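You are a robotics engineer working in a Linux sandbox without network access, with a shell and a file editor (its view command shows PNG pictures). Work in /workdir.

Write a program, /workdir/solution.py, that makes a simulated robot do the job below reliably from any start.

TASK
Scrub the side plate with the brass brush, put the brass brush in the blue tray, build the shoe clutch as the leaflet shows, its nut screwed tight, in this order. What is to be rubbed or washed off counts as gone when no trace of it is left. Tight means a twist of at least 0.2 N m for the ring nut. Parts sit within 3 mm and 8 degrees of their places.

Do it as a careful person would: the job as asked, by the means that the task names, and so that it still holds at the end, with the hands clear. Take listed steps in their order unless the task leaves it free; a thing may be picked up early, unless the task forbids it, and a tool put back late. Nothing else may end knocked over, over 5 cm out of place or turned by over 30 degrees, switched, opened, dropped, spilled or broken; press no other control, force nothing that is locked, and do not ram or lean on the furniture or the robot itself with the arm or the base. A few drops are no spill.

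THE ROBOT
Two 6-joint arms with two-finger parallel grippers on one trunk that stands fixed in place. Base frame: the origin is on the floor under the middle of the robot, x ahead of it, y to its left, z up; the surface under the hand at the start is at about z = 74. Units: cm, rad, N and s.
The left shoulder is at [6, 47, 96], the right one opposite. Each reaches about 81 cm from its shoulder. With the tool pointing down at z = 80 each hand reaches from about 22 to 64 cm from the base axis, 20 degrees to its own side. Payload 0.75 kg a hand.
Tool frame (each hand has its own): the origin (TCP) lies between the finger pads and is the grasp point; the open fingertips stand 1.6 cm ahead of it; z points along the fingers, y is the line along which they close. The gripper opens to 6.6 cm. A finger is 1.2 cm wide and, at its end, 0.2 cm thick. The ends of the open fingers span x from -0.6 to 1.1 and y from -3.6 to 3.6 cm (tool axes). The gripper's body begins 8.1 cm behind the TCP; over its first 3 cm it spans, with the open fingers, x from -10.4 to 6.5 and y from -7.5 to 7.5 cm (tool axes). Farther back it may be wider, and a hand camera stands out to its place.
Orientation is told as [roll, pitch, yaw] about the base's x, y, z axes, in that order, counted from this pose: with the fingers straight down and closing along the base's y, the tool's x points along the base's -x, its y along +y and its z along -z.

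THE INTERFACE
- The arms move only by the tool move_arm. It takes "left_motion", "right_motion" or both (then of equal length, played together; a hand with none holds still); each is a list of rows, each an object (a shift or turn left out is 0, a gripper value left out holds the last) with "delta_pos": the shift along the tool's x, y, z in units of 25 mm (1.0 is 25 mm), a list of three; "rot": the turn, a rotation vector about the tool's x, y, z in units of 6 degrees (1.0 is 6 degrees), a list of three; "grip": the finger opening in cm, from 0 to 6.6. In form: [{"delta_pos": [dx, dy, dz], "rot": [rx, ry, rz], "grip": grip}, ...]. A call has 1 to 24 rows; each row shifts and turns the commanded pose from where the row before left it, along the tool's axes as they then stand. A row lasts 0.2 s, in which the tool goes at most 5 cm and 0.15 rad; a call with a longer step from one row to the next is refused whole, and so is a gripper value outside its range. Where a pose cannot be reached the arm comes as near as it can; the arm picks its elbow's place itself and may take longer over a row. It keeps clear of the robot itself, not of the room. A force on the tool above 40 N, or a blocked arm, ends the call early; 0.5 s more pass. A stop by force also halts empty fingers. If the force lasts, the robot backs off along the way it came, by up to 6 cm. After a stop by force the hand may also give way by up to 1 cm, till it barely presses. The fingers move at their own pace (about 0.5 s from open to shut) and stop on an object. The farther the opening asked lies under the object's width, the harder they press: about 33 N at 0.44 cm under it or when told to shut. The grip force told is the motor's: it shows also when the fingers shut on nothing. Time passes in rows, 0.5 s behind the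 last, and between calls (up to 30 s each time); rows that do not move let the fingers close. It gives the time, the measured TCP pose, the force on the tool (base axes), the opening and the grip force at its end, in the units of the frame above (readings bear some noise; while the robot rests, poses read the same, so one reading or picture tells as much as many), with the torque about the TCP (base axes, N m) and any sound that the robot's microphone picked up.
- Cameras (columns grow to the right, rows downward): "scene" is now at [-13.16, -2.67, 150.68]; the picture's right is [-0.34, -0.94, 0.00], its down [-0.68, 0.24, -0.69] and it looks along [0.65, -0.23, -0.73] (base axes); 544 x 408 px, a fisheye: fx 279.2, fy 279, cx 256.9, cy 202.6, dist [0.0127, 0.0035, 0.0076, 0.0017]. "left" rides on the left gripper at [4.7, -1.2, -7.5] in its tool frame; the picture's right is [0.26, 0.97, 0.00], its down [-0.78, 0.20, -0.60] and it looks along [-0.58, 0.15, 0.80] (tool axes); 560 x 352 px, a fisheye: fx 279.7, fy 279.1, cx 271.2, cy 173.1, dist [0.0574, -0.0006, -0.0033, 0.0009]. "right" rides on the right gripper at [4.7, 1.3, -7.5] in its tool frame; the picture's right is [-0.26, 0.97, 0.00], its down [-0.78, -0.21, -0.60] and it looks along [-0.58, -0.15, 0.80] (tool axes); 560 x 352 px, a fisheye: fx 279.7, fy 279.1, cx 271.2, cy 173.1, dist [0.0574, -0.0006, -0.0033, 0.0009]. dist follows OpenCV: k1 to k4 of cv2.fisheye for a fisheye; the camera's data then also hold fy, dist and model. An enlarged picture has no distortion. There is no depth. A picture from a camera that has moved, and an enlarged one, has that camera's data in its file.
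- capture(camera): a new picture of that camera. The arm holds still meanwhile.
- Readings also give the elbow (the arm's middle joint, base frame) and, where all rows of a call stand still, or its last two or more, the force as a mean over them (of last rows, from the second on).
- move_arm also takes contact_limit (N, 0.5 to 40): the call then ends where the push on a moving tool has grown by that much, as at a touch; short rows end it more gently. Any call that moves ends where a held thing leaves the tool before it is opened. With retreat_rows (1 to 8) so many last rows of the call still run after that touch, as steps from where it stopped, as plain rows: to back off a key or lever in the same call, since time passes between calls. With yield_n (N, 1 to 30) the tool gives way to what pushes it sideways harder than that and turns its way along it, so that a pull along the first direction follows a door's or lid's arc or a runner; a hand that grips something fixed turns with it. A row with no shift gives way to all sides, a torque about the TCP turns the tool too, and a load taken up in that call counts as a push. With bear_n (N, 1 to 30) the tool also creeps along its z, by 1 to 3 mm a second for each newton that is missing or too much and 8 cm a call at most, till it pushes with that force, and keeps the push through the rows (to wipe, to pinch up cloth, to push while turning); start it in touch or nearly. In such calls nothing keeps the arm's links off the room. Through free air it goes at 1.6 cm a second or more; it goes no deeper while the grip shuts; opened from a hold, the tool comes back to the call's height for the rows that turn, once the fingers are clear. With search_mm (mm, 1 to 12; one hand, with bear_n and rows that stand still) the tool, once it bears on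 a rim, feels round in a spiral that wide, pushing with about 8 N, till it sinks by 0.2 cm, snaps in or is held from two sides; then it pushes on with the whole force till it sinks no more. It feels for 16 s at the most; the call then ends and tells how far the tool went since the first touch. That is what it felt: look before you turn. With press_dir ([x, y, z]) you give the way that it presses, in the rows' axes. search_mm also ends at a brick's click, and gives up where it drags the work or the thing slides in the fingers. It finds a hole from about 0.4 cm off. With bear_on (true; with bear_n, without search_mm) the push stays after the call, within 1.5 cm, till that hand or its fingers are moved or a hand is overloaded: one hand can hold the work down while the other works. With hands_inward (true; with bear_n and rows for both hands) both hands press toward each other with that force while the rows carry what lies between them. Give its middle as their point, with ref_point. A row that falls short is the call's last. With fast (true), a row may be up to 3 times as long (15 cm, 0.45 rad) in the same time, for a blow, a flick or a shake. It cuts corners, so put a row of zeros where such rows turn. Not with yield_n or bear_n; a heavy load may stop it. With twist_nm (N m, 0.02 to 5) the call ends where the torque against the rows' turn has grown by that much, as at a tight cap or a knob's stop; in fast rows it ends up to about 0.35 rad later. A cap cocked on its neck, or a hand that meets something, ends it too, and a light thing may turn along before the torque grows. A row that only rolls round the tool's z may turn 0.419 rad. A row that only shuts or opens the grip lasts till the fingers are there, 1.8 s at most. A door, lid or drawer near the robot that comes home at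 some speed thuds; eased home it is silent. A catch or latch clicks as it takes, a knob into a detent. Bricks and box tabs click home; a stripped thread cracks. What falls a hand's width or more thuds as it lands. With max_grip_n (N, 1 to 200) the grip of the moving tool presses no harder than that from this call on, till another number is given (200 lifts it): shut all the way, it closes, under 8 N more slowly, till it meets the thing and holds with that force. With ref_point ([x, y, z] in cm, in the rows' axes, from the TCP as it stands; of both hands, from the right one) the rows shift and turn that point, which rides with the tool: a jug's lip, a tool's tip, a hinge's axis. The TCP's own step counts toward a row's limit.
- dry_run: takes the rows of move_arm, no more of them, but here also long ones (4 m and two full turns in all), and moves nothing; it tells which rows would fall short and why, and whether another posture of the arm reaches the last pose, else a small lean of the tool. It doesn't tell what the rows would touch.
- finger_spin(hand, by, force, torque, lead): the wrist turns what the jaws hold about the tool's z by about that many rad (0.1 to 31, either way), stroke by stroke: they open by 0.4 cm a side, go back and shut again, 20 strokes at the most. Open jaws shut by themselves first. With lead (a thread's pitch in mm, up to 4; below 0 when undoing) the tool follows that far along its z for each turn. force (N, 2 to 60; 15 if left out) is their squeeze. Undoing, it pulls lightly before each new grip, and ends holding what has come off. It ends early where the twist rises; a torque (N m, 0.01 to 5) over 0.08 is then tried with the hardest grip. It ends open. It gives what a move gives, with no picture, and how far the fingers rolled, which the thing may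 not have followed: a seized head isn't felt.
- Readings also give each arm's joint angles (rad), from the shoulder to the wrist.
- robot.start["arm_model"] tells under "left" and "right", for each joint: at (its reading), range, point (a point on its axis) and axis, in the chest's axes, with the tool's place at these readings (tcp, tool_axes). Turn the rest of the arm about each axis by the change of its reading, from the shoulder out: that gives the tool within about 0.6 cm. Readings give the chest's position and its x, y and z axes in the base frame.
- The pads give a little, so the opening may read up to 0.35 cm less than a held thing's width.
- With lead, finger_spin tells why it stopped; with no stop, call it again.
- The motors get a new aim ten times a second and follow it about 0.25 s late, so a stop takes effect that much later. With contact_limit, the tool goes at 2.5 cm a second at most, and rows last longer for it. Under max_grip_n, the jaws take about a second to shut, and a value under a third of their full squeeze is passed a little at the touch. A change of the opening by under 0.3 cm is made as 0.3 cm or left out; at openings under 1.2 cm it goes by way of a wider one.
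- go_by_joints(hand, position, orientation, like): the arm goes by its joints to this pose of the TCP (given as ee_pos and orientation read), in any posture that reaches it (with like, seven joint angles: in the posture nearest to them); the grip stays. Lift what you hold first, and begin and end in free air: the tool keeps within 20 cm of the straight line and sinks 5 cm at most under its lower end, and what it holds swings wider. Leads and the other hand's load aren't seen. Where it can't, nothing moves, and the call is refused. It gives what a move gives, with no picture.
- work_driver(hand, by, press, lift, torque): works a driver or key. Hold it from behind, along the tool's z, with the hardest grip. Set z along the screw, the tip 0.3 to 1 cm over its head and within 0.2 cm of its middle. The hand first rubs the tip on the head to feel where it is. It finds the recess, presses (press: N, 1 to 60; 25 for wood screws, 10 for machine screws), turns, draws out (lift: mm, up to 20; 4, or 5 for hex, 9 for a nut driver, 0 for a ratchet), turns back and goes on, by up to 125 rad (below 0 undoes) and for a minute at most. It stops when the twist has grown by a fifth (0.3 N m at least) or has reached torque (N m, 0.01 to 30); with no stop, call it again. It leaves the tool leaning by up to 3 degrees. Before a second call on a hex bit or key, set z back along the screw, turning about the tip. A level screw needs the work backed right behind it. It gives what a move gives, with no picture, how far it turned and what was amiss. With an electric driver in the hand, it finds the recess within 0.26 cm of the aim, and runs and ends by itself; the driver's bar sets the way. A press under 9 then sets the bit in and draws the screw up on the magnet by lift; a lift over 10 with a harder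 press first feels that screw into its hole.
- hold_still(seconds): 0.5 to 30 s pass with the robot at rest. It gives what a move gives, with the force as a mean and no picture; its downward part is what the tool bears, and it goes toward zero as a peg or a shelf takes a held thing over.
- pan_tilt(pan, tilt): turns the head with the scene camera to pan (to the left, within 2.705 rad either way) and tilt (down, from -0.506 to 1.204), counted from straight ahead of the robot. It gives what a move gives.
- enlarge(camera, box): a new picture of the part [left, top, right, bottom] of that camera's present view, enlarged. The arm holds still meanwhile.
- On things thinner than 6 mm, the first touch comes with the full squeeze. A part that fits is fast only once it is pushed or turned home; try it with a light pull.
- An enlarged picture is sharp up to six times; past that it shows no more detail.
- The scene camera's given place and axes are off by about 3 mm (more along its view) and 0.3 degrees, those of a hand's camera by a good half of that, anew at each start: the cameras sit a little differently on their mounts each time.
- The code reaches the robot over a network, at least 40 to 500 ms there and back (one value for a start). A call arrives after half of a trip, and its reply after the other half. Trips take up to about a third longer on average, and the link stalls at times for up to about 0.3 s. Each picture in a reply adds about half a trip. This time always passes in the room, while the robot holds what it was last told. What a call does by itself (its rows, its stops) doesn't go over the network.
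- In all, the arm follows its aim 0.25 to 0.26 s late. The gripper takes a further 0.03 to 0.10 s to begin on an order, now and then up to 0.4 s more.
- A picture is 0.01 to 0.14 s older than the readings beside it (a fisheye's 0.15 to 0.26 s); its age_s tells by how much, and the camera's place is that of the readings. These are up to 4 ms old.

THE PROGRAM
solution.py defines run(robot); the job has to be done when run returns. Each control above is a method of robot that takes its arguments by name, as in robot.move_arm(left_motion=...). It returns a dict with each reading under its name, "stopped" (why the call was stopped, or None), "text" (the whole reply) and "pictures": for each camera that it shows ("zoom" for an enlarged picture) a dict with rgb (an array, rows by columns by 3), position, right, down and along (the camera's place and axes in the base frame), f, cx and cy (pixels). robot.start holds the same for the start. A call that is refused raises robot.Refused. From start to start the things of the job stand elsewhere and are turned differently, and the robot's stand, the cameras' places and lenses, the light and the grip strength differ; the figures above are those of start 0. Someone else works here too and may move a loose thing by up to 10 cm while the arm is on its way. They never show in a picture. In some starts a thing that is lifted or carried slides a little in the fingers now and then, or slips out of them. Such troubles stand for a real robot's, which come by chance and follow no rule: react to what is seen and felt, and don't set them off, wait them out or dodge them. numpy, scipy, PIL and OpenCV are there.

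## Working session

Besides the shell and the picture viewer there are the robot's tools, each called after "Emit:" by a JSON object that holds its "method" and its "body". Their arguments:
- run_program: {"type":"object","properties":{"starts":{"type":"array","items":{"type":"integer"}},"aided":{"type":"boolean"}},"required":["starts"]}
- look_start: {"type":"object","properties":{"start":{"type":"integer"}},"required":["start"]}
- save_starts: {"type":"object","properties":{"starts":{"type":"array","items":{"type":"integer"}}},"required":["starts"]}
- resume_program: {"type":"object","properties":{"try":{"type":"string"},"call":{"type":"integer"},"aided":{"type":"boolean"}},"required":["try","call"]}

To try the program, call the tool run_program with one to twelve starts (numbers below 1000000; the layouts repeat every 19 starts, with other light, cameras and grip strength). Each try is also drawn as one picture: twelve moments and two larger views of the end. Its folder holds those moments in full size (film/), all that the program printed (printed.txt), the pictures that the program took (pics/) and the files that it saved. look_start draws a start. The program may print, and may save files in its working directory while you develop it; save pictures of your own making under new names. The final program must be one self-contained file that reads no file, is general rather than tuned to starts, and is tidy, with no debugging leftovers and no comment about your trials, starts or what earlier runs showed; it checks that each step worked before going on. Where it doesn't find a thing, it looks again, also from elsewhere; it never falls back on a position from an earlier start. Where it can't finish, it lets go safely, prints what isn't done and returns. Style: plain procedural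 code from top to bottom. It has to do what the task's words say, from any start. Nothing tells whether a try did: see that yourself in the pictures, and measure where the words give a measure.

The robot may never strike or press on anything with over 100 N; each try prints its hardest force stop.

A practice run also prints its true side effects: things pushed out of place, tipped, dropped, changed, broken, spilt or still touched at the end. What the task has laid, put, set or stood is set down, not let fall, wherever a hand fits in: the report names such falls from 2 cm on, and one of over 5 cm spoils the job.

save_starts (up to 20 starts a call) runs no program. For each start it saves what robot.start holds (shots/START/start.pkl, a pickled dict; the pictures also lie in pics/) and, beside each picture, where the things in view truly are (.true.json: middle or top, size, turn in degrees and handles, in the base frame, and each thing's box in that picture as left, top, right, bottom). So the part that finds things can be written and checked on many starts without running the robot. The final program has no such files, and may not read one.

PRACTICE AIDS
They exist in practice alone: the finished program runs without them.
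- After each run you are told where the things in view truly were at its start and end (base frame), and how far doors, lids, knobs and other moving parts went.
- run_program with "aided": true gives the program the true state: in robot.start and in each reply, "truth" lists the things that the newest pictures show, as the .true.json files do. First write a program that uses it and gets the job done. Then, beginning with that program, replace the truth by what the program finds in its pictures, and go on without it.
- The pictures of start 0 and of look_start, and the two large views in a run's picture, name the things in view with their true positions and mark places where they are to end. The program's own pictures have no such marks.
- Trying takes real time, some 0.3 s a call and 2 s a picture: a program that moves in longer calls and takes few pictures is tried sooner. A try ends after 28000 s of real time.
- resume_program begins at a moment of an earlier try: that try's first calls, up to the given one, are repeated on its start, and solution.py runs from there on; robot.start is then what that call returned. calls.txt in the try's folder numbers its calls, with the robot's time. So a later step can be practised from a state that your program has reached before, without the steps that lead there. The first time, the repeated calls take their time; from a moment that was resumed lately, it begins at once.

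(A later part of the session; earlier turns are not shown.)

```bash
cd /workdir && cat src/a_base.py src/b_shapes.py src/c_vision.py
```

```text
"""Scrub the side plate, put the brush in its tray and build the shoe clutch.

Parts are found by fitting the edges of their shapes to enlarged pictures. The hand cameras also
tell where the soft arms truly are, so every grasp and every fit is steered by sight.
Lengths are in cm; poses are 4 x 4 matrices in the base frame unless their name says otherwise.
"""
import itertools

import cv2
import numpy as np
from scipy.spatial.transform import Rotation

TABLE_Z = 74.0
BOARD_Z = TABLE_Z + 1.2
HANDS = ("left", "right")
UP = np.array([0.0, 0.0, 1.0])
TOOL_DOWN = np.diag([-1.0, 1.0, -1.0])
rad = np.radians
norm = np.linalg.norm


class Failed(Exception):
    """A step did not work; the message tells what was seen or felt."""


# ---------------------------------------------------------------- geometry

def turn(vector):
    return cv2.Rodrigues(np.asarray(vector, float))[0]


def turn_vector(matrix):
    return Rotation.from_matrix(matrix[:3, :3]).as_rotvec()


def rot_x(angle):
    return turn([angle, 0, 0])


def rot_y(angle):
    return turn([0, angle, 0])


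def rot_z(angle):
    return turn([0, 0, angle])


def frame(position=(0, 0, 0), axes=np.eye(3)):
    pose = np.eye(4)
    pose[:3, :3], pose[:3, 3] = axes, position
    return pose


def inverse(pose):
    return frame(-pose[:3, :3].T @ pose[:3, 3], pose[:3, :3].T)


def apply(pose, points):
    return np.asarray(points, float) @ pose[:3, :3].T + pose[:3, 3]


def shifted(pose, shift):
    return frame(pose[:3, 3] + shift, pose[:3, :3])


def turned_about(pose, point, vector):
    rotation = turn(vector)
    return frame(point + rotation @ (pose[:3, 3] - point), rotation @ pose[:3, :3])


def yaw_of(pose):
    return np.arctan2(pose[1, 0], pose[0, 0])


def lean_of(pose):
    return np.arccos(np.clip(pose[2, 2], -1, 1))


def wrap(angle, period=2 * np.pi):
    return (angle + period / 2) % period - period / 2


def unit(vector):
    return vector / max(norm(vector), 1e-9)


def polar(radius, degrees, z=0.0):
    return np.array([radius * np.cos(rad(degrees)), radius * np.sin(rad(degrees)), z])


def turn_between(a, b):
    """The shortest rotation vector that takes the unit vector a to b."""
    axis = np.cross(a, b)
    return unit(axis) * np.arctan2(norm(axis), a @ b)


# ---------------------------------------------------------------- the shapes of the things
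# An edge is a table of points with their tangents. A solid is an upright ring sector
# (x, y, inner radius, outer radius, first angle, last angle, bottom, top) or a box (low, high).

def arc(centre, radius, first=0, last=360, step=0.2):
    count = max(10, int(radius * rad(last - first) / step))
    a = rad(first + (last - first) * (np.arange(count) + 0.5) / count)
    ring = np.c_[np.cos(a), np.sin(a), 0 * a]
    return np.c_[np.asarray(centre) + radius * ring, np.cross(UP, ring)]


def line(start, end, step=0.2):
    start, end = np.asarray(start, float), np.asarray(end, float)
    count = max(2, int(norm(end - start) / step))
    along = (np.arange(count)[:, None] + 0.5) / count
    return np.c_[start + along * (end - start), np.tile(unit(end - start), (count, 1))]


def rectangle(x0, x1, y0, y1, z, step=0.4):
    corners = [(x0, y0, z), (x1, y0, z), (x1, y1, z), (x0, y1, z)]
    return np.vstack([line(corners[i - 1], corners[i], step) for i in range(4)])


def rod(centre, radius, bottom, top):
    return (centre[0], centre[1], 0.0, radius, -180, 180, bottom, top)


def shape(name, edges, middle, radius, rings=(), boxes=(), rods=(), period=None):
    """rods are solids whose outlines count as edges; period is the turn that looks the same."""
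    rings, skin = list(rings) + list(rods), [np.zeros((0, 6))]
    for x, y, inner, outer, first, last, bottom, top in rings:
        skin += [arc((x, y, z), r, first, last, 0.8) for r in (inner, outer) if r for z in (bottom, top)]
    skin = [np.vstack(skin)[:, :3]] + [list(itertools.product(*zip(*box))) for box in boxes]
    return dict(name=name, edges=np.vstack(edges), middle=np.array(middle, float), radius=radius, rings=rings,
                boxes=list(boxes), rods=list(rods), period=period, skin=np.vstack(skin))


PIN_CIRCLE, PIN_TOP, DISC_TOP, SHAFT_TOP = 3.5, 5.6, 3.3, 9.8
SHOE_HEIGHT, NUT_HEIGHT, DRUM_HEIGHT = 1.5, 1.2, 4.8
O = np.zeros(3)


def holder_shape():
    edges = [rectangle(-6.94, 6.94, -6.94, 6.94, 1.34, 0.7), arc(DISC_TOP * UP, 4.89, step=0.3),
             arc(3.0 * UP, 4.89, step=0.6), arc(3.4 * UP, 1.29), arc(8.04 * UP, 0.84),
             arc(SHAFT_TOP * UP, 0.5)]
    rods = [rod(O, 0.843, 3.4, 8.0), rod(O, 0.585, 8.2, 9.7)]
    for place in (0, 120, 240):
        for angle, radius, top, tip, bevel in ((0, 0.393, PIN_TOP, 0.267, 0.2), (72, 0.288, 4.6, 0.192, 0.15)):
            foot = polar(PIN_CIRCLE, place + angle)
            edges += [arc(foot + top * UP, tip), arc(foot + DISC_TOP * UP, radius)]
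            rods.append(rod(foot, radius, DISC_TOP, top - bevel))
    return shape("holder", edges, (0, 0, 4), 8.0, [rod(O, 4.89, 3.0, DISC_TOP), rod(O, 1.8, 1.4, 3.0)],
                 [((-6.94, -6.94, 0), (6.94, 6.94, 1.34))], rods)


def shoe_shape():
    top, inner, outer = SHOE_HEIGHT, 2.443, 4.602
    edges = [arc(1.4 * UP, 4.895, 8, 88), arc(0.1 * UP, 4.895, 8, 88, 0.4), arc(O, outer, -15, 8, 0.4)]
    for z in (0, top):
        edges += [arc(z * UP, inner, -15, 90, 0.15), arc(polar(PIN_CIRCLE, 0, z), 0.424, step=0.13),
                  arc(polar(PIN_CIRCLE, 72, z), 0.345, step=0.13)]
        edges += [line(polar(inner, a, z), polar(outer, a, z), 0.15) for a in (-15.08, 90)]
    edges += [arc(top * UP, outer, -15, 90)]
    edges += [line(polar(r, a), polar(r, a, top), 0.15) for r in (inner, outer) for a in (-15.08, 90)]
    return shape("shoe", edges, polar(3.3, 38, top / 2), 3.8,
                 [(0, 0, inner, outer, -15.08, 90, 0, top), (0, 0, 4.5, 4.895, 8, 88, 0.1, 1.4)])


def plate_shape():
    edges = [arc(0.2 * UP, 4.8, step=0.25), arc(O, 4.8, step=0.5), arc(0.2 * UP, 1.87, step=0.15), arc(O, 1.87, step=0.3)]
    edges += [arc(polar(PIN_CIRCLE, a, 0.2), 0.43, step=0.1) for a in (0, 120, 240)]
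    return shape("plate", edges, (0, 0, 0.1), 5.0, [(0, 0, 1.87, 4.8, -180, 180, 0, 0.2)], period=rad(120))


def drum_shape():
    edges = [arc(2.69 * UP, 5.4, step=0.3), arc(O, 5.4, step=0.3), arc(DRUM_HEIGHT * UP, 0.864, step=0.1)]
    return shape("drum", edges, (0, 0, 2.8), 6.0, rods=[rod(O, 5.4, 0, 2.69), rod(O, 2.0, 2.69, DRUM_HEIGHT)], period=0)


def nut_shape():
    edges = [arc(z * UP, r, step=0.1) for z in (0, NUT_HEIGHT) for r in (1.405, 0.631)]
    return shape("nut", edges, (0, 0, NUT_HEIGHT / 2), 1.9, rods=[rod(O, 1.405, 0, NUT_HEIGHT)], period=0)


def brush_shape():
    outline = [(-8.5, 0.31), (-7, 0.68), (-4, 0.8), (-0.5, 0.6), (1.5, 0.49), (4.2, 0.62), (8.5, 0.66)]
    edges, boxes = [], [((-7.35, -0.73, 2.0), (-0.6, 0.73, 3.13)), ((4.6, -0.5, 0), (8.1, 0.5, 1.33))]
    for (x0, w0), (x1, w1) in zip(outline, outline[1:]):
        boxes.append(((x0, -min(w0, w1), 1.33), (x1, min(w0, w1), 2.03)))
        for side, z in itertools.product((-1, 1), (1.33,) if -8 < x0 < -1 else (1.33, 2.03)):
            edges.append(line((x0, side * w0, z), (x1, side * w1, z), 0.3))
    for x, width, bottom, top in ((-8.5, 0.31, 1.33, 2.03), (8.5, 0.66, 1.33, 2.03), (-7.42, 0.72, 2.2, 2.95), (-0.56, 0.72, 2.2, 2.95)):
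        edges += [line((x, side * width, bottom), (x, side * width, top), 0.12) for side in (-1, 1)]
        edges += [line((x, -width, z), (x, width, z), 0.12) for z in ((bottom, top) if top < 2.5 else (3.13,))]
    edges += [line((-7.1, y, 3.13), (-0.9, y, 3.13), 0.3) for y in (-0.73, 0.73)]
    return shape("brush", edges, (0, 0, 1.9), 9.0, boxes=boxes)


def tray_shape():
    edges = [rectangle(-10.2, 10.2, -3.35, 3.35, z) for z in (0.1, 1.75)] + [rectangle(-9.95, 9.95, -3.1, 3.1, 0.45)]
    boxes = [((-10.2, -3.35, 0), (10.2, 3.35, 0.4))]
    boxes += [((x, -3.35, 0), (x + 0.25, 3.35, 1.75)) for x in (-10.2, 9.95)]
    boxes += [((-10.2, y, 0), (10.2, y + 0.25, 1.75)) for y in (-3.35, 3.1)]
    return shape("tray", edges, (0, 0, 0.9), 11.0, boxes=boxes, period=np.pi)


def board_shape():
    """The board with its brush rest and the plate's posts, on the table."""
    posts = [rod(PLATE_STAND + polar(PIN_CIRCLE, a), 0.7, 0, PLATE_STAND[2]) for a in (-90, 30, 150)]
    boxes = [((-16, -26, -1.2), (16, 26, 0)), ((-22.5, -70, -9), (60, 70, -1.2)), ((-12.2, 2.5, 0), (-8.8, 4.5, 1.33))]
    return shape("board", [rectangle(-16, 16, -26, 26, 0, 1.0)], O, 99.0, posts, boxes)


def surroundings_shape():
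    """Where the leaflet stands behind the board and the basket to its left."""
    return shape("surroundings", [line(O, UP)], O, 99.0, boxes=[((19.5, -70, -2), (60, 70, 27)), ((3, 27.5, -2), (60, 70, 12))])


def finger_shape(opening):
    """The outlines of the finger ends as the hand camera sees them, in the tool's frame."""
    edges = []
    for side in (-1, 1):
        ends = [(-0.205, 0.02, 1.66), (0.757, 0.02, 1.66), (-1.5, 0.37, -2), (0.757, 0.29, 1.66), (1.51, 1.82, -2)]
        a, b, c, d, e = (np.array(ends) + [0, opening / 2, 0]) * [1, side, 1]
        edges += [line(a, b, 0.06)[1:-1], line(a, c, 0.15)[1:], line(d, e, 0.15)[1:]]
    return shape("fingers", edges, UP, 5.0)


PLATE_STAND = np.array([-9.8, 14.6, 1.4])
HOLDER, SHOE, PLATE, DRUM, NUT = holder_shape(), shoe_shape(), plate_shape(), drum_shape(), nut_shape()
BRUSH, TRAY, BOARD, SURROUNDINGS = brush_shape(), tray_shape(), board_shape(), surroundings_shape()


def clearance(thing, points):
    """The distance of points (in the thing's own frame) from its surface; below zero inside."""
    x, y, z = points[..., 0], points[..., 1], points[..., 2]
    nearest = np.full(x.shape, np.inf)
    for cx, cy, inner, outer, first, last, bottom, top in thing["rings"]:
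        r = np.hypot(x - cx, y - cy)
        gap = np.maximum(r - outer, np.maximum(bottom - z, z - top))
        if inner:
            gap = np.maximum(gap, inner - r)
        if last - first < 360:
            beyond = np.abs(wrap(np.arctan2(y - cy, x - cx) - rad(first + last) / 2)) - rad(last - first) / 2
            gap = np.maximum(gap, r * np.sin(np.minimum(beyond, np.pi / 2)))
        nearest = np.minimum(nearest, gap)
    for low, high in thing["boxes"]:
        nearest = np.minimum(nearest, np.maximum(low - points, points - high).max(-1))
    return nearest


# ---------------------------------------------------------------- fitting shapes to pictures

def camera_pose(picture):
    axes = np.c_[picture["right"], picture["down"], picture["along"]]
    return frame(picture["position"], Rotation.from_matrix(axes).as_matrix())


def seen_from(picture, pose):
    """The same picture with its camera put at another pose."""
    return dict(picture, position=pose[:3, 3], right=pose[:3, 0], down=pose[:3, 1], along=pose[:3, 2])


def project(picture, points):
    d = np.asarray(points, float) - picture["position"]
    x, y, z = d @ picture["right"], d @ picture["down"], d @ picture["along"]
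    if picture.get("model") == "fisheye":
        r = np.maximum(np.hypot(x, y), 1e-9)
        t = np.arctan2(r, z)
        scale = t * np.polyval(np.r_[picture["dist"][::-1], 1], t * t) / r
    else:
        scale = 1 / np.maximum(z, 0.5)
    return np.stack([picture["cx"] + picture["f"] * x * scale,
                     picture["cy"] + picture.get("fy", picture["f"]) * y * scale], -1)


def on_plane(picture, pixels, z):
    """The points at height z that pixels of an enlarged picture show."""
    across = (np.asarray(pixels) - [picture["cx"], picture["cy"]]) / picture["f"]
    rays = across @ np.array([picture["right"], picture["down"]]) + picture["along"]
    return picture["position"] + rays * (z - picture["position"][2]) / rays[..., 2:]


def sample(image, pixels):
    pixels = pixels.astype(np.float32)
    return cv2.remap(image, pixels[..., 0], pixels[..., 1], cv2.INTER_LINEAR, borderMode=cv2.BORDER_REPLICATE)


def smooth(picture, sigma=1.0):
    key = ("smooth", sigma)
    if key not in picture:
        picture[key] = cv2.GaussianBlur(16 * np.sqrt(picture["rgb"].astype(np.float32) + 4), (0, 0), sigma)
    return picture[key]


def edge_maps(picture, blur):
    """For eight directions, how clearly an edge runs near each pixel (0 to 1)."""
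    key = ("edges", blur)
    if key not in picture:
        image = smooth(picture, 1.2)
        gx, gy = cv2.Sobel(image, -1, 1, 0) / 8, cv2.Sobel(image, -1, 0, 1) / 8
        xx, xy, yy = (gx * gx).sum(2), (gx * gy).sum(2), (gy * gy).sum(2)
        maps = []
        for a in np.arange(8, dtype=np.float32) * np.float32(np.pi / 8):
            c, s = np.cos(a), np.sin(a)
            across = np.maximum(c * c * xx + 2 * c * s * xy + s * s * yy, 0)
            g = np.maximum(np.sqrt(across) - 1.5 * np.sqrt(np.maximum(xx + yy - across, 0)) - 0.4, 0)
            maps.append(cv2.GaussianBlur(g / (g + 2.5), (0, 0), blur))
        picture[key] = np.array(maps)
    return picture[key]


RAY_STEPS = np.r_[0.06, 0.11, 0.18, np.arange(0.28, 2, 0.15), np.arange(2.1, 11, 0.3)]


def in_sight(picture, points, things):
    """Which points the camera sees, past the things (shape, pose) and the picture's own mask."""
    pixels = project(picture, points)
    height, width = picture["rgb"].shape[:2]
    seen = (pixels > 3).all(1) & (pixels < [width - 4, height - 4]).all(1)
    if "mask" in picture:
        seen[seen] = picture["mask"][pixels[seen, 1].astype(int), pixels[seen, 0].astype(int)] == 0
    for thing, pose in things:
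        own, eye = apply(inverse(pose), points[seen]), apply(inverse(pose), picture["position"])
        rays = (eye - own) / norm(eye - own, axis=1)[:, None]
        path = (own[:, None] + RAY_STEPS[:, None] * rays[:, None]).astype(np.float32)
        seen[seen] = clearance(thing, path).min(1) > -0.015
    return seen


def visible_edges(picture, thing, pose, others=()):
    eye = apply(inverse(pose), picture["position"])
    edges = [thing["edges"]]
    for x, y, _, radius, _, _, bottom, top in thing["rods"]:
        facing = np.degrees(np.arctan2(eye[1] - y, eye[0] - x))
        spread = np.degrees(np.arccos(min(1, radius / np.hypot(eye[0] - x, eye[1] - y))))
        for foot in (polar(radius, facing + side * spread) + [x, y, 0] for side in (-1, 1)):
            edges.append(line(foot + bottom * UP, foot + top * UP))
    edges = np.vstack(edges)
    return edges[in_sight(picture, apply(pose, edges[:, :3]), [(thing, pose), *others])]


def edge_pixels(picture, edges, pose):
    """Where edge points fall in the picture, and the directions across them."""
    pixels = project(picture, apply(pose, edges[:, :3]))
    along = project(picture, apply(pose, edges[:, :3] + 0.01 * edges[:, 3:])) - pixels
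    return pixels, along[:, ::-1] * [-1, 1] / np.maximum(norm(along, axis=1), 1e-9)[:, None]


def best_shift(picture, thing, pose, edges, reach, stride):
    """Slide a pose across the view by up to reach pixels to where its edges match best."""
    maps = edge_maps(picture, max(1.0, 0.8 * stride))
    pixels, across = edge_pixels(picture, edges, pose)
    bins = np.round(np.arctan2(across[:, 1], across[:, 0]) * 8 / np.pi).astype(int) % 8
    steps = np.arange(-(reach // stride), reach // stride + 1).astype(int) * stride
    u = np.clip(np.round(pixels[:, :1]).astype(int) + steps, 0, maps.shape[2] - 1)
    v = np.clip(np.round(pixels[:, 1:]).astype(int) + steps, 0, maps.shape[1] - 1)
    votes = maps[bins[:, None, None], v[:, :, None], u[:, None, :]].mean(0)
    row, column = np.unravel_index(votes.argmax(), votes.shape)
    depth = (apply(pose, thing["middle"]) - picture["position"]) @ picture["along"]
    shift = (steps[column] * picture["right"] + steps[row] * picture["down"]) * depth / picture["f"]
    return votes.max(), shifted(pose, shift)


def nearest_edges(picture, pixels, across, reach):
    """For each point, how far across its edge the picture's edge lies, and how clear that is."""
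    offsets = np.arange(-reach - 1, reach + 1.01, 0.5)
    path = pixels[:, None] + offsets[:, None] * across[:, None]
    along = across[:, None, ::-1] * [-1, 1]
    profile = sum(sample(smooth(picture), path + k * along) for k in (-2, 0, 2)) / 3
    slope = norm(profile[:, 2:] - profile[:, :-2], axis=2)
    before, here, after, offsets = slope[:, :-2], slope[:, 1:-1], slope[:, 2:], offsets[2:-2]
    merit = here / (here + 5) * ((here >= after) & (here > before)) * np.exp(-(offsets / reach) ** 2)
    at = (np.arange(len(pixels)), merit.argmax(1))
    bend = np.minimum(before[at] - 2 * here[at] + after[at], -1e-6)
    offset = offsets[at[1]] + 0.25 * np.clip((before[at] - after[at]) / bend, -1, 1)
    return offset, here[at] ** 2 / (here[at] ** 2 + 9) * (merit[at] > 0)


def refine(picture, thing, pose, others=(), reaches=(8, 6, 4, 3, 2, 2), slack=(1.0, 0.1), edges=None):
    """Pull a pose onto the picture's edges; slack is how far (cm, rad) it is expected to be off.

    Gives the pose and the share of the visible edge points that lie on an edge of the picture."""
    prior, stiffness = pose, np.repeat(1 / np.array(slack, float), 6 // len(slack)) ** 2
    for step, reach in enumerate(reaches):
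        if edges is None or step == len(reaches) // 2:
            edges = visible_edges(picture, thing, pose, others)
        if len(edges) < 20:
            return prior, 0.0
        pixels, across = edge_pixels(picture, edges, pose)
        offset, clear = nearest_edges(picture, pixels, across, reach)
        points, middle = apply(pose, edges[:, :3]), apply(pose, thing["middle"])
        pull = np.stack([((project(picture, points + 0.001 * axis) - pixels) * across).sum(1) / 0.001
                         for axis in np.eye(3)], 1)
        jacobian = np.c_[pull, np.cross(points - middle, pull)]
        drift = np.r_[middle - apply(prior, thing["middle"]), turn_vector(pose @ inverse(prior))]
        change = np.zeros(6)
        for width in reach * np.array([0.7, 0.4, 0.3, 0.25, 0.25]):
            weight = 0.3 * clear / (1 + ((offset - jacobian @ change) / width) ** 2) ** 2
            change = np.linalg.solve(jacobian.T @ (weight[:, None] * jacobian) + np.diag(stiffness),
                                     jacobian.T @ (weight * offset) - stiffness * drift)
        pose = shifted(turned_about(pose, middle, change[3:]), change[:3])
    return pose, float(np.mean(clear * np.exp(-((offset - jacobian @ change) / 1.2) ** 2)))


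def fit(picture, thing, guesses, reach, others=(), slack=(1.0, 0.1), keep=3):
    """The best fit of a shape near any of the guessed poses, up to reach cm across the view."""
    scale = picture["f"] / norm(apply(guesses[0], thing["middle"]) - picture["position"])
    stride = int(np.clip(reach * scale / 12, 2, 5))
    rough = []
    for guess in guesses:
        edges = visible_edges(picture, dict(thing, edges=thing["edges"][::2]), guess, others)
        if len(edges) >= 20:
            rough.append(best_shift(picture, thing, guess, edges, reach * scale, stride))
    rough.sort(key=lambda found: -found[0])
    fine = [refine(picture, thing, pose, others, (3 * stride, 2 * stride, 6, 4, 3, 2, 2), slack)
            for _, pose in rough[:keep]]
    return max(fine, key=lambda found: found[1], default=(guesses[0], 0.0))
```

```bash
cd /workdir && cat src/d_arm.py src/e_survey.py
```

```text
# ---------------------------------------------------------------- the arms
# An arm has three poses: the one sent, the one read, and the true one. Friction keeps each joint's
# reading within a band around what was sent; the hand camera tells how the true pose lies from it.

SHOULDERS = {"left": np.array([6.0, 47.0, 96.0]), "right": np.array([6.0, -47.0, 96.0])}
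UPPER_ARM, FOREARM, WRIST_TO_TCP = 30.594, 30.0, 20.0
JOINT_LOW = np.array([-2.5, -1.0, 0.45, -2.3, 0.25, -3.02])
JOINT_HIGH = np.array([2.5, 1.41, 2.7, 2.3, 2.17, 3.02])
FRICTION_BAND = np.array([5.5, 30, 16, 8, 12, 8]) / 1000
RUN_UP = np.array([8, 14, 10, 18, 14, 18]) / 1000
OPEN = 6.6
arms = {}
world = {}  # name -> (shape, pose) of everything on the bench or in a hand
built = {}  # name -> (shape, pose in the holder's frame) of the parts that are fitted


def joints_for(hand, poses):
    """The six joint angles for a pose or a stack of poses; the elbow is straight beyond reach."""
    wrist = poses[..., :3, 3] - WRIST_TO_TCP * poses[..., :3, 2] - SHOULDERS[hand]
    x, y, z = np.moveaxis(wrist, -1, 0)
    waist = np.arctan2(y, x)
    elbow = np.arccos(np.clip((x * x + y * y + z * z - UPPER_ARM ** 2 - FOREARM ** 2) / (2 * UPPER_ARM * FOREARM), -1, 1))
    shoulder = np.arctan2(np.hypot(x, y), z) - np.arctan2(FOREARM * np.sin(elbow), UPPER_ARM + FOREARM * np.cos(elbow))
    slope = shoulder + elbow
    along = np.stack([np.sin(slope) * np.cos(waist), np.sin(slope) * np.sin(waist), np.cos(slope)], -1)
    side = np.stack([-np.sin(waist), np.cos(waist), 0 * waist], -1)
    m = np.stack([np.cross(side, along), side, along], -2) @ poses[..., :3, :3]
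    return np.stack([waist, shoulder, elbow, np.arctan2(m[..., 1, 2], m[..., 0, 2]),
                     np.arccos(np.clip(m[..., 2, 2], -1, 1)), np.arctan2(m[..., 2, 1], -m[..., 2, 0])], -1)


def pose_for(hand, joints):
    waist, shoulder, elbow, roll, pitch, spin = joints
    upper = rot_z(waist) @ rot_y(shoulder)
    lower = upper @ rot_y(elbow)
    axes = lower @ rot_z(roll) @ rot_y(pitch) @ rot_z(spin)
    return frame(SHOULDERS[hand] + UPPER_ARM * upper[:, 2] + FOREARM * lower[:, 2] + WRIST_TO_TCP * axes[:, 2], axes)


def as_read(hand, poses):
    """What the arm reads when its tool truly is at these poses."""
    read = np.array(poses)
    read[..., :3, :3] = arms[hand]["twist"].T @ read[..., :3, :3]
    read[..., :3, 3] -= arms[hand]["offset"]
    return read


def as_true(hand, read):
    return frame(read[:3, 3] + arms[hand]["offset"], arms[hand]["twist"] @ read[:3, :3])


def tool_pose(hand):
    return as_true(hand, arms[hand]["read"])


def carry_along(hand):
    name = arms[hand]["holds"]
    if name:
        world[name] = (world[name][0], tool_pose(hand) @ arms[hand]["in_hand"])


def correct_hand(hand, true_pose):
    read = arms[hand]["read"]
    twist = Rotation.from_matrix(true_pose[:3, :3] @ read[:3, :3].T).as_matrix()
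    arms[hand].update(offset=true_pose[:3, 3] - read[:3, 3], twist=twist)
    carry_along(hand)


def joint_room(hand, poses):
    """How far (rad) the tightest joint is from its limit at these true poses; below zero beyond it."""
    joints = joints_for(hand, as_read(hand, poses))
    return (np.minimum(joints - JOINT_LOW, JOINT_HIGH - joints) * [1, 2.5, 0.5, 1, 1, 1]).min(-1)


def take_readings(reply):
    for hand, arm in arms.items():
        axes = Rotation.from_euler("xyz", reply[hand + "_orientation"]).as_matrix() @ TOOL_DOWN
        arm.update(read=frame(reply[hand + "_ee_pos"], axes), width=reply[hand + "_grip_width"])
        carry_along(hand)
    return reply


def wake_arms(robot):
    for hand in HANDS:
        arms[hand] = dict(twist=np.eye(3), offset=np.zeros(3), holds=None, calibration=0.5,
                          band=FRICTION_BAND, way=np.ones(6), lag=-FRICTION_BAND / 3)
    take_readings(robot.start)
    for hand, arm in arms.items():
        picture = robot.start["pictures"].get(hand) or robot.capture(camera=hand)["pictures"][hand]
        arm.update(sent=arm["read"], lens=picture, mount=inverse(arm["read"]) @ camera_pose(picture))
        calibrate_camera(hand, picture)


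def calibrate_camera(hand, picture):
    """Place a hand's camera on its mount by the fingers that it shows."""
    arm = arms[hand]
    pose, quality = refine(picture, finger_shape(arm["width"]), arm["read"], (), (8, 6, 5, 4, 3, 2, 2), (0.3, 0.0003))
    if quality > arm["calibration"]:
        arm.update(mount=inverse(pose) @ camera_pose(picture), calibration=quality)


def between(start, end, share):
    step = turn_vector(inverse(start) @ end)
    return frame(start[:3, 3] + share * (end[:3, 3] - start[:3, 3]), start[:3, :3] @ turn(share * step))


def rows_between(start, end, stride=4.5, swing=0.14):
    step = inverse(start) @ end
    return int(max(1, np.ceil(norm(step[:3, 3]) / stride), np.ceil(norm(turn_vector(step)) / swing)))


def send(robot, hand, waypoints, **options):
    """Play waypoints (pose, opening or None) as rows. Gives whether all of them were played."""
    arm, rows = arms[hand], []
    last = arm["sent"]
    for pose, opening in waypoints:
        count, start = rows_between(last, pose, 4.9, 0.148), last
        for k in range(1, count + 1):
            here = between(start, pose, k / count)
            step, last = inverse(last) @ here, here
            row = dict(delta_pos=(step[:3, 3] / 2.5).tolist(), rot=(turn_vector(step) / rad(6)).tolist())
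            rows.append((row if opening is None else dict(row, grip=float(np.clip(opening, 0, OPEN))), here))
    for part in np.array_split(np.arange(len(rows)), -(-len(rows) // 24)):
        reply = take_readings(robot.move_arm(**{hand + "_motion": [rows[k][0] for k in part]}, **options))
        if reply["stopped"] or "out of reach" in reply["text"]:
            arm["sent"] = arm["read"]
            return False
        arm["sent"] = rows[part[-1]][1]
    return True


def follow(robot, hand, path, opening=None, **options):
    """Lead the tool through true poses, sending each joint ahead by its friction. Gives whether it got there."""
    arm, waypoints = arms[hand], []
    last = joints_for(hand, arm["read"])
    lag = last - joints_for(hand, arm["sent"])
    for joints in joints_for(hand, as_read(hand, np.array(path))):
        moves = np.abs(joints - last) > 0.0004
        way = np.where(moves, np.sign(joints - last), arm["way"])
        arm.update(lag=arm["lag"] - (way != arm["way"]) * way * arm["band"], way=way)
        new_lag = np.where(moves, arm["lag"], lag)
        if not waypoints and np.abs(new_lag - lag).max() > 0.008:
            waypoints.append((pose_for(hand, last - new_lag), opening))
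        lag, last = new_lag, np.where(moves, joints, last)
        waypoints.append((pose_for(hand, last - lag), opening))
    return send(robot, hand, waypoints, **options)


def move(robot, hand, path, opening=None):
    """Follow a path through free air, and learn the friction from where the joints come to rest."""
    arm = arms[hand]
    way, lag, start = arm["way"], arm["lag"], joints_for(hand, arm["read"])
    if not follow(robot, hand, path, opening):
        raise Failed(f"the {hand} arm was stopped on its way, or lost its load")
    end = joints_for(hand, arm["read"])
    arm["lag"] = end - joints_for(hand, arm["sent"])
    turned_back = (way != arm["way"]) & (np.abs(end - start) > 0.001) & (np.abs(end - start).max() < 0.15)
    seen = np.clip(np.abs(arm["lag"] - lag), 0.6 * FRICTION_BAND, 1.5 * FRICTION_BAND)
    arm["band"] = np.where(turned_back, 0.6 * arm["band"] + 0.4 * seen, arm["band"])


def settle(robot, hand, tool, onward=-UP):
    """Come to a pose with each joint turning the way it will go on, so that friction and play repeat."""
    here, further = joints_for(hand, as_read(hand, np.array([tool, shifted(tool, onward)])))
    way = np.where(np.abs(further - here) > 0.003, np.sign(further - here), arms[hand]["way"])
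    start = as_true(hand, pose_for(hand, here - way * RUN_UP - 0.3 * (further - here)))
    move(robot, hand, straight(tool_pose(hand), start) + [between(start, tool, share) for share in (0, 0.5, 0.85, 1)])


def set_grip(robot, hand, opening):
    send(robot, hand, [(arms[hand]["sent"], opening)])


def straight(start, end, stride=1.5):
    """Poses along a straight line, slowing toward its end."""
    count = rows_between(start, end, stride, 0.08)
    return [between(start, end, 1 - (1 - k / count) ** 1.3) for k in range(1, count + 1)]


def by_joints(hand, start, end):
    """Poses along the even turning of all joints, easing out at the end."""
    first, last = joints_for(hand, as_read(hand, np.array([start, end])))
    shares = np.linspace(0, 1, 40)
    poses = [pose_for(hand, first + share * (last - first)) for share in shares]
    steps = [inverse(a) @ b for a, b in zip(poses, poses[1:])]
    rows = np.r_[0, np.cumsum([max(norm(s[:3, 3]) / 4.2, norm(turn_vector(s)) / 0.135, 1e-4) for s in steps])]
    marks = np.linspace(0, rows[-1], int(rows[-1]) + 2)
    marks = np.r_[marks[1:-1], 0.25 * marks[-2] + 0.75 * marks[-1], marks[-1]]
    return [as_true(hand, pose_for(hand, first + share * (last - first))) for share in np.interp(marks, rows, shares)]


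def zoom(robot, camera, lens, point, radius):
    """An enlarged picture of what lies within radius of a point; lens is the camera's whole view."""
    height, width = lens["rgb"].shape[:2]
    half = np.clip(radius * lens["f"] / norm(point - lens["position"]), 45, height / 2)
    u, v = np.clip(project(lens, point), half, [width - half, height - half])
    box = [int(u - half), int(v - half), int(u + half), int(v + half)]
    return seen_from(robot.enlarge(camera=camera, box=box)["pictures"]["zoom"], camera_pose(lens))


def tool_axes(heading, pitch, flipped=False):
    """Fingers down, then swung out along heading by pitch; the camera faces back unless flipped."""
    return rot_z(heading) @ rot_y(-pitch) @ TOOL_DOWN @ rot_z(np.pi * flipped)


def bearing(hand, point):
    return np.arctan2(point[1] - SHOULDERS[hand][1], point[0] - SHOULDERS[hand][0])


def park_pose(hand):
    point = np.array([28.0, 44.0 if hand == "left" else -44.0, 98.0])
    return frame(point, tool_axes(bearing(hand, point), 0))


# ---------------------------------------------------------------- the head camera's survey of the bench

head = {}
SHOES = ("shoe 1", "shoe 2", "shoe 3")
LOOSE = ("brush", *SHOES, "plate", "drum", "nut")
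UPRIGHT, OVERTURNED = np.eye(3), rot_x(np.pi)
WAYS_TO_LIE = {
    "shoe": [UPRIGHT, OVERTURNED, rot_x(np.pi / 2) @ rot_z(rad(52)), rot_x(-np.pi / 2) @ rot_z(rad(52))],
    "nut": [UPRIGHT, rot_x(np.pi / 2)],
    "drum": [UPRIGHT, OVERTURNED],
    "plate": [UPRIGHT],
    "brush": [UPRIGHT, rot_x(np.pi / 2), rot_x(-np.pi / 2), OVERTURNED],
}


def pose_of(name):
    return world[name][1]


def middle_of(name):
    return apply(pose_of(name), world[name][0]["middle"])


def things_near(point, radius, but=()):
    return [(thing, pose) for name, (thing, pose) in world.items()
            if name not in but and norm(apply(pose, thing["middle"]) - point) < radius + thing["radius"]]


def gap_to(things, points):
    gaps = [clearance(thing, apply(inverse(pose), points)) for thing, pose in things]
    return np.min(gaps, 0) if gaps else np.full(points.shape[:-1], np.inf)


def posed_at(thing, point, axes):
    return frame(point - axes @ thing["middle"], axes)


def brought_to_rest(thing, pose, direction, supports):
    """Slide a pose along a direction, from well before it, till it touches one of the supports."""
    slides = np.arange(-5, 5, 0.05)
    gaps = gap_to(supports, apply(pose, thing["skin"]) + slides[:, None, None] * direction).min(1)
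    return shifted(pose, slides[np.argmax(gaps < 0.02)] * direction) if gaps[0] > 0.02 > gaps.min() else pose


def tints(picture):
    """How much redder and how much bluer than green each pixel is."""
    logs = np.log(cv2.GaussianBlur(picture["rgb"].astype(np.float32), (0, 0), 0.7) + 6)
    return logs[..., 0] - logs[..., 1], logs[..., 2] - logs[..., 1]


def patches(picture, mask, z, least):
    """The patches of a mask that cover at least so many cm2 at height z, largest first: (area, points)."""
    count, labels = cv2.connectedComponents(cv2.morphologyEx(mask.astype(np.uint8), cv2.MORPH_OPEN, np.ones((3, 3))))
    found = []
    for label in range(1, count):
        pixels = np.argwhere(labels == label)[:, ::-1]
        corners = on_plane(picture, pixels.mean(0) + [[0, 0], [1, 0], [0, 1]], z)
        area = len(pixels) * norm(np.cross(corners[1] - corners[0], corners[2] - corners[0]))
        if area >= least:
            found.append((area, on_plane(picture, pixels, z)))
    return sorted(found, key=lambda patch: -patch[0])


def outline_of(points):
    """The middle of the least rectangle around points, and the direction of its long side."""
    (x, y), (length, width), degrees = cv2.minAreaRect(points[:, :2].astype(np.float32))
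    return np.array([x, y, points[0, 2]]), rad(degrees + 90 * (width > length))


def colour_masks(picture):
    red, blue = tints(picture)
    wood = (np.abs(red - 0.18) < 0.12) & (np.abs(blue + 0.28) < 0.11)
    if wood.sum() > 1000:
        red, blue = red - np.median(red[wood]) + 0.18, blue - np.median(blue[wood]) - 0.28
    return dict(wood=wood, green=(red < -0.08) & (blue < 0), red=(red > 0.5) & (blue > -0.25), blue=(red < -0.35) & (blue > 0.45),
                orange=(red > 0.45) & (blue < -0.25), grey=(red > -0.07) & (red < 0.12) & (np.abs(blue - 0.07) < 0.115),
                rusty=(red > -0.07) & (red < 0.25) & (np.abs(blue + 0.02) < 0.15))


def head_zoom(robot, point, radius):
    """An enlarged picture from the head camera; one of this survey serves again if it shows the place."""
    for picture in head["zooms"]:
        pixel, margin = project(picture, point), radius * picture["f"] / norm(point - picture["position"])
        if (pixel > margin).all() and (pixel < np.array(picture["rgb"].shape[1::-1]) - margin).all():
            return picture
    head["zooms"].append(zoom(robot, "scene", head["lens"], point, radius))
    return head["zooms"][-1]


def fit_standing(picture, thing, point, yaws, z, others=()):
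    guesses = [frame([point[0], point[1], z], rot_z(yaw)) for yaw in yaws]
    pose, quality = fit(picture, thing, guesses, 2.5, others, (1, 1, 1, 0.01, 0.01, 0.15))
    middle = on_plane(picture, project(picture, apply(pose, thing["middle"])), z + thing["middle"][2])
    return posed_at(thing, middle, rot_z(yaw_of(pose))), quality


def lying_poses(thing, point):
    """Groups of poses in which a loose thing may lie at a point, the likeliest first."""
    tips = [turn(polar(rad(24), azimuth)) for azimuth in range(0, 360, 60)]
    ways = WAYS_TO_LIE[thing["name"]]
    for some_ways, some_tips in itertools.product((ways[:1], ways[1:]), ([UPRIGHT], tips)):
        yield [posed_at(thing, point, tip @ rot_z(rad(yaw)) @ way) for way in some_ways for tip in some_tips
               for yaw in range(0, 360, 360 if thing["period"] == 0 and abs(way[2, 2]) > 0.5 else 15)]


def brush_poses(picture, points):
    """Poses that put the ends of the brush on the ends of its patch."""
    centre, yaw = outline_of(points)
    reach = (points - centre) @ polar(1, np.degrees(yaw))
    ends = project(picture, [points[reach < reach.min() + 0.6].mean(0), points[reach > reach.max() - 0.6].mean(0)])
    poses = []
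    for rise, (tail, tip) in itertools.product(np.arange(-3.2, 3.3, 0.8), (ends, ends[::-1])):
        tail, tip = on_plane(picture, tail, centre[2] - rise), on_plane(picture, tip, centre[2] + rise)
        axes = rot_z(np.arctan2(*(tip - tail)[1::-1])) @ rot_y(-np.arcsin(unit(tip - tail)[2]))
        poses += [(abs(norm(tip - tail) - 16.6) + 0.1 * abs(rise), frame((tail + tip) / 2 - 1.7 * (axes @ way)[:, 2], axes @ way))
                  for way in WAYS_TO_LIE["brush"]]
    return [[pose for _, pose in sorted(poses, key=lambda found: found[0])[:40]]]


def fit_lying(picture, thing, groups, reach, keep):
    """Fit a loose thing from groups of guesses till one fits well, and let it rest on what is under it."""
    best, near = (None, 0.0), []
    for guesses in groups:
        if guesses and best[1] < 0.72:
            near = things_near(apply(guesses[0], thing["middle"]), thing["radius"] + 3, but=["surroundings", "board"])
            best = max(best, fit(picture, thing, guesses, reach, near, (1.0, 0.3), keep), key=lambda found: found[1])
    if best[0] is None:
        return best
    sight = unit(apply(best[0], thing["middle"]) - picture["position"])
    pose = brought_to_rest(thing, best[0], sight, near + [world["board"]])
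    return refine(picture, thing, pose, near, (4, 3, 2, 2), (0.15, 0.3))


def paint_out(mask, picture, thing, pose):
    hull = cv2.convexHull(np.round(project(picture, apply(pose, thing["skin"]))).astype(np.int32))
    painted = cv2.fillConvexPoly(np.zeros(mask.shape, np.uint8), hull, 1)
    return mask & (cv2.dilate(painted, np.ones((5, 5))) == 0)


def assembly_shape():
    """The holder with the parts that are built onto it, as one shape."""
    edges, rings, rods = [HOLDER["edges"]], HOLDER["rings"][:2], list(HOLDER["rods"])
    for part, seat in built.values():
        angle, z = np.degrees(yaw_of(seat)), seat[2, 3]
        edges.append(np.c_[apply(seat, part["edges"][:, :3]), part["edges"][:, 3:] @ seat[:3, :3].T])
        (rods if part["rods"] else rings).extend(tuple(np.add(ring, (0, 0, 0, 0, angle, angle, z, z))) for ring in part["rings"])
    return shape("holder", edges, HOLDER["middle"], HOLDER["radius"], rings, HOLDER["boxes"], rods)


def find_fixtures(robot, overview, masks):
    """Find the board, the holder and the tray. Gives the mask of the bench in the overview."""
    if "board" not in world:
        grid = np.dstack(np.meshgrid(np.arange(10, 90, 0.5), np.arange(-50, 60, 0.5), [BOARD_Z], indexing="ij"))
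        wood = sample(masks["wood"] - np.float32(2) * masks["green"], project(overview, grid))
        cover = cv2.boxFilter(wood, -1, (104, 64), borderType=cv2.BORDER_CONSTANT)
        point = grid[cover > cover.max() - 0.003].mean(0)
        pose, quality = fit_standing(overview, BOARD, point, [0], BOARD_Z)
        if quality < 0.4:
            raise Failed("the board is not clear to see")
        world.update(board=(BOARD, pose), surroundings=(SURROUNDINGS, pose))
    pixels = np.dstack(np.meshgrid(*map(np.arange, overview["rgb"].shape[1::-1])))
    x, y, _ = np.moveaxis(apply(inverse(pose_of("board")), on_plane(overview, pixels, BOARD_Z + 1)), -1, 0)
    bench = (x > -25) & (x < 19.5) & (y > -48) & (y < 40) & ((y < 27.5) | (x < -4))
    for name, thing, colour in (("holder", assembly_shape(), "red"), ("tray", TRAY, "blue")):
        found = patches(overview, masks[colour] & bench, BOARD_Z + 1.3, 12)
        if not found:
            raise Failed(f"the {name} is not in sight")
        point, yaw = outline_of(np.vstack([points for _, points in found if norm(points.mean(0) - found[0][1].mean(0)) < 14]))
        yaws = [yaw] if thing is TRAY else yaw + np.pi / 2 * np.arange(4)
        if name in world:
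            yaws = [min(yaws, key=lambda a: abs(wrap(a - yaw_of(pose_of(name)))))]
        picture = head_zoom(robot, point + 2 * UP, 11)
        pose, quality = fit_standing(picture, thing, point, yaws, BOARD_Z)
        if quality < 0.3:
            raise Failed(f"the {name} is not clear to see")
        world[name] = (thing, pose)
    return bench


def find_by_patches(robot, overview, mask, names, thing, area):
    """Look for things of one shape, each covering about that area, in the patches of a mask."""
    for thing_there, pose in things_near(O, np.inf, but=["board", "surroundings"]):
        mask = paint_out(mask, overview, thing_there, pose)
    names = [name for name in names if name not in world and name not in built]
    found = patches(overview, mask, BOARD_Z + thing["middle"][2] - 0.2, 0.3 * area)
    back = pose_of("board")[0, 3] + 17.5
    seeds, fits = [], []
    for size, points in sorted(found, key=lambda patch: abs(np.log(patch[0] / area)))[:6]:
        count, criteria = int(np.clip(round(size / area), 1, 5)), (cv2.TERM_CRITERIA_MAX_ITER, 10, 0)
        seeds += list(cv2.kmeans(points.astype(np.float32), count, None, criteria, 2, cv2.KMEANS_PP_CENTERS)[2])
    for seed in sorted(np.array(seeds, float), key=lambda seed: seed[0] > back):
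        if sum(quality > 0.72 for _, quality in fits) < len(names):
            picture = head_zoom(robot, seed, thing["radius"] + 2)
            pose, quality = fit_lying(picture, thing, lying_poses(thing, seed), 2.0, 5)
            if quality > 0.55:
                same = [k for k, (other, _) in enumerate(fits) if norm(apply(pose - other, thing["middle"])) < 1.5]
                best = max([(pose, quality)] + [fits.pop(k) for k in same[::-1]], key=lambda found: found[1])
                fits.append(best)
    for name, (pose, _) in zip(names, sorted(fits, key=lambda found: -found[1])):
        world[name] = (thing, pose)


def survey(robot):
    """See where everything is that is not held or built in. The arms must be parked."""
    for name in LOOSE:
        if name not in [arm["holds"] for arm in arms.values()]:
            world.pop(name, None)
    head["zooms"] = []
    overview = zoom(robot, "scene", head["lens"], np.array([44.0, 0.0, BOARD_Z]), 42)
    masks = colour_masks(overview)
    bench = find_fixtures(robot, overview, masks)
    if "plate" not in world and "plate" not in built:
        stand = apply(pose_of("board"), PLATE_STAND)
        pose, quality = fit_standing(head_zoom(robot, stand, 7), PLATE, stand, rad(np.arange(0, 120, 15)), stand[2])
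        if quality > 0.45:
            world["plate"] = (PLATE, pose)
    orange = patches(overview, masks["orange"] & bench, BOARD_Z + 1.6, 2)
    if "brush" not in world and orange:
        points = np.vstack([points for _, points in orange if norm(points.mean(0) - orange[0][1].mean(0)) < 14])
        picture = head_zoom(robot, outline_of(points)[0], 11)
        pose, quality = fit_lying(picture, BRUSH, brush_poses(overview, points), 0.6, 16)
        if quality > 0.4:
            world["brush"] = (BRUSH, pose)
    find_by_patches(robot, overview, masks["grey"] & bench, ["drum"], DRUM, 105)
    find_by_patches(robot, overview, masks["grey"] & bench, SHOES, SHOE, 16)
    find_by_patches(robot, overview, masks["grey"] & bench, ["nut"], NUT, 7)
    find_by_patches(robot, overview, masks["rusty"] & bench, ["plate"], PLATE, 60)
```

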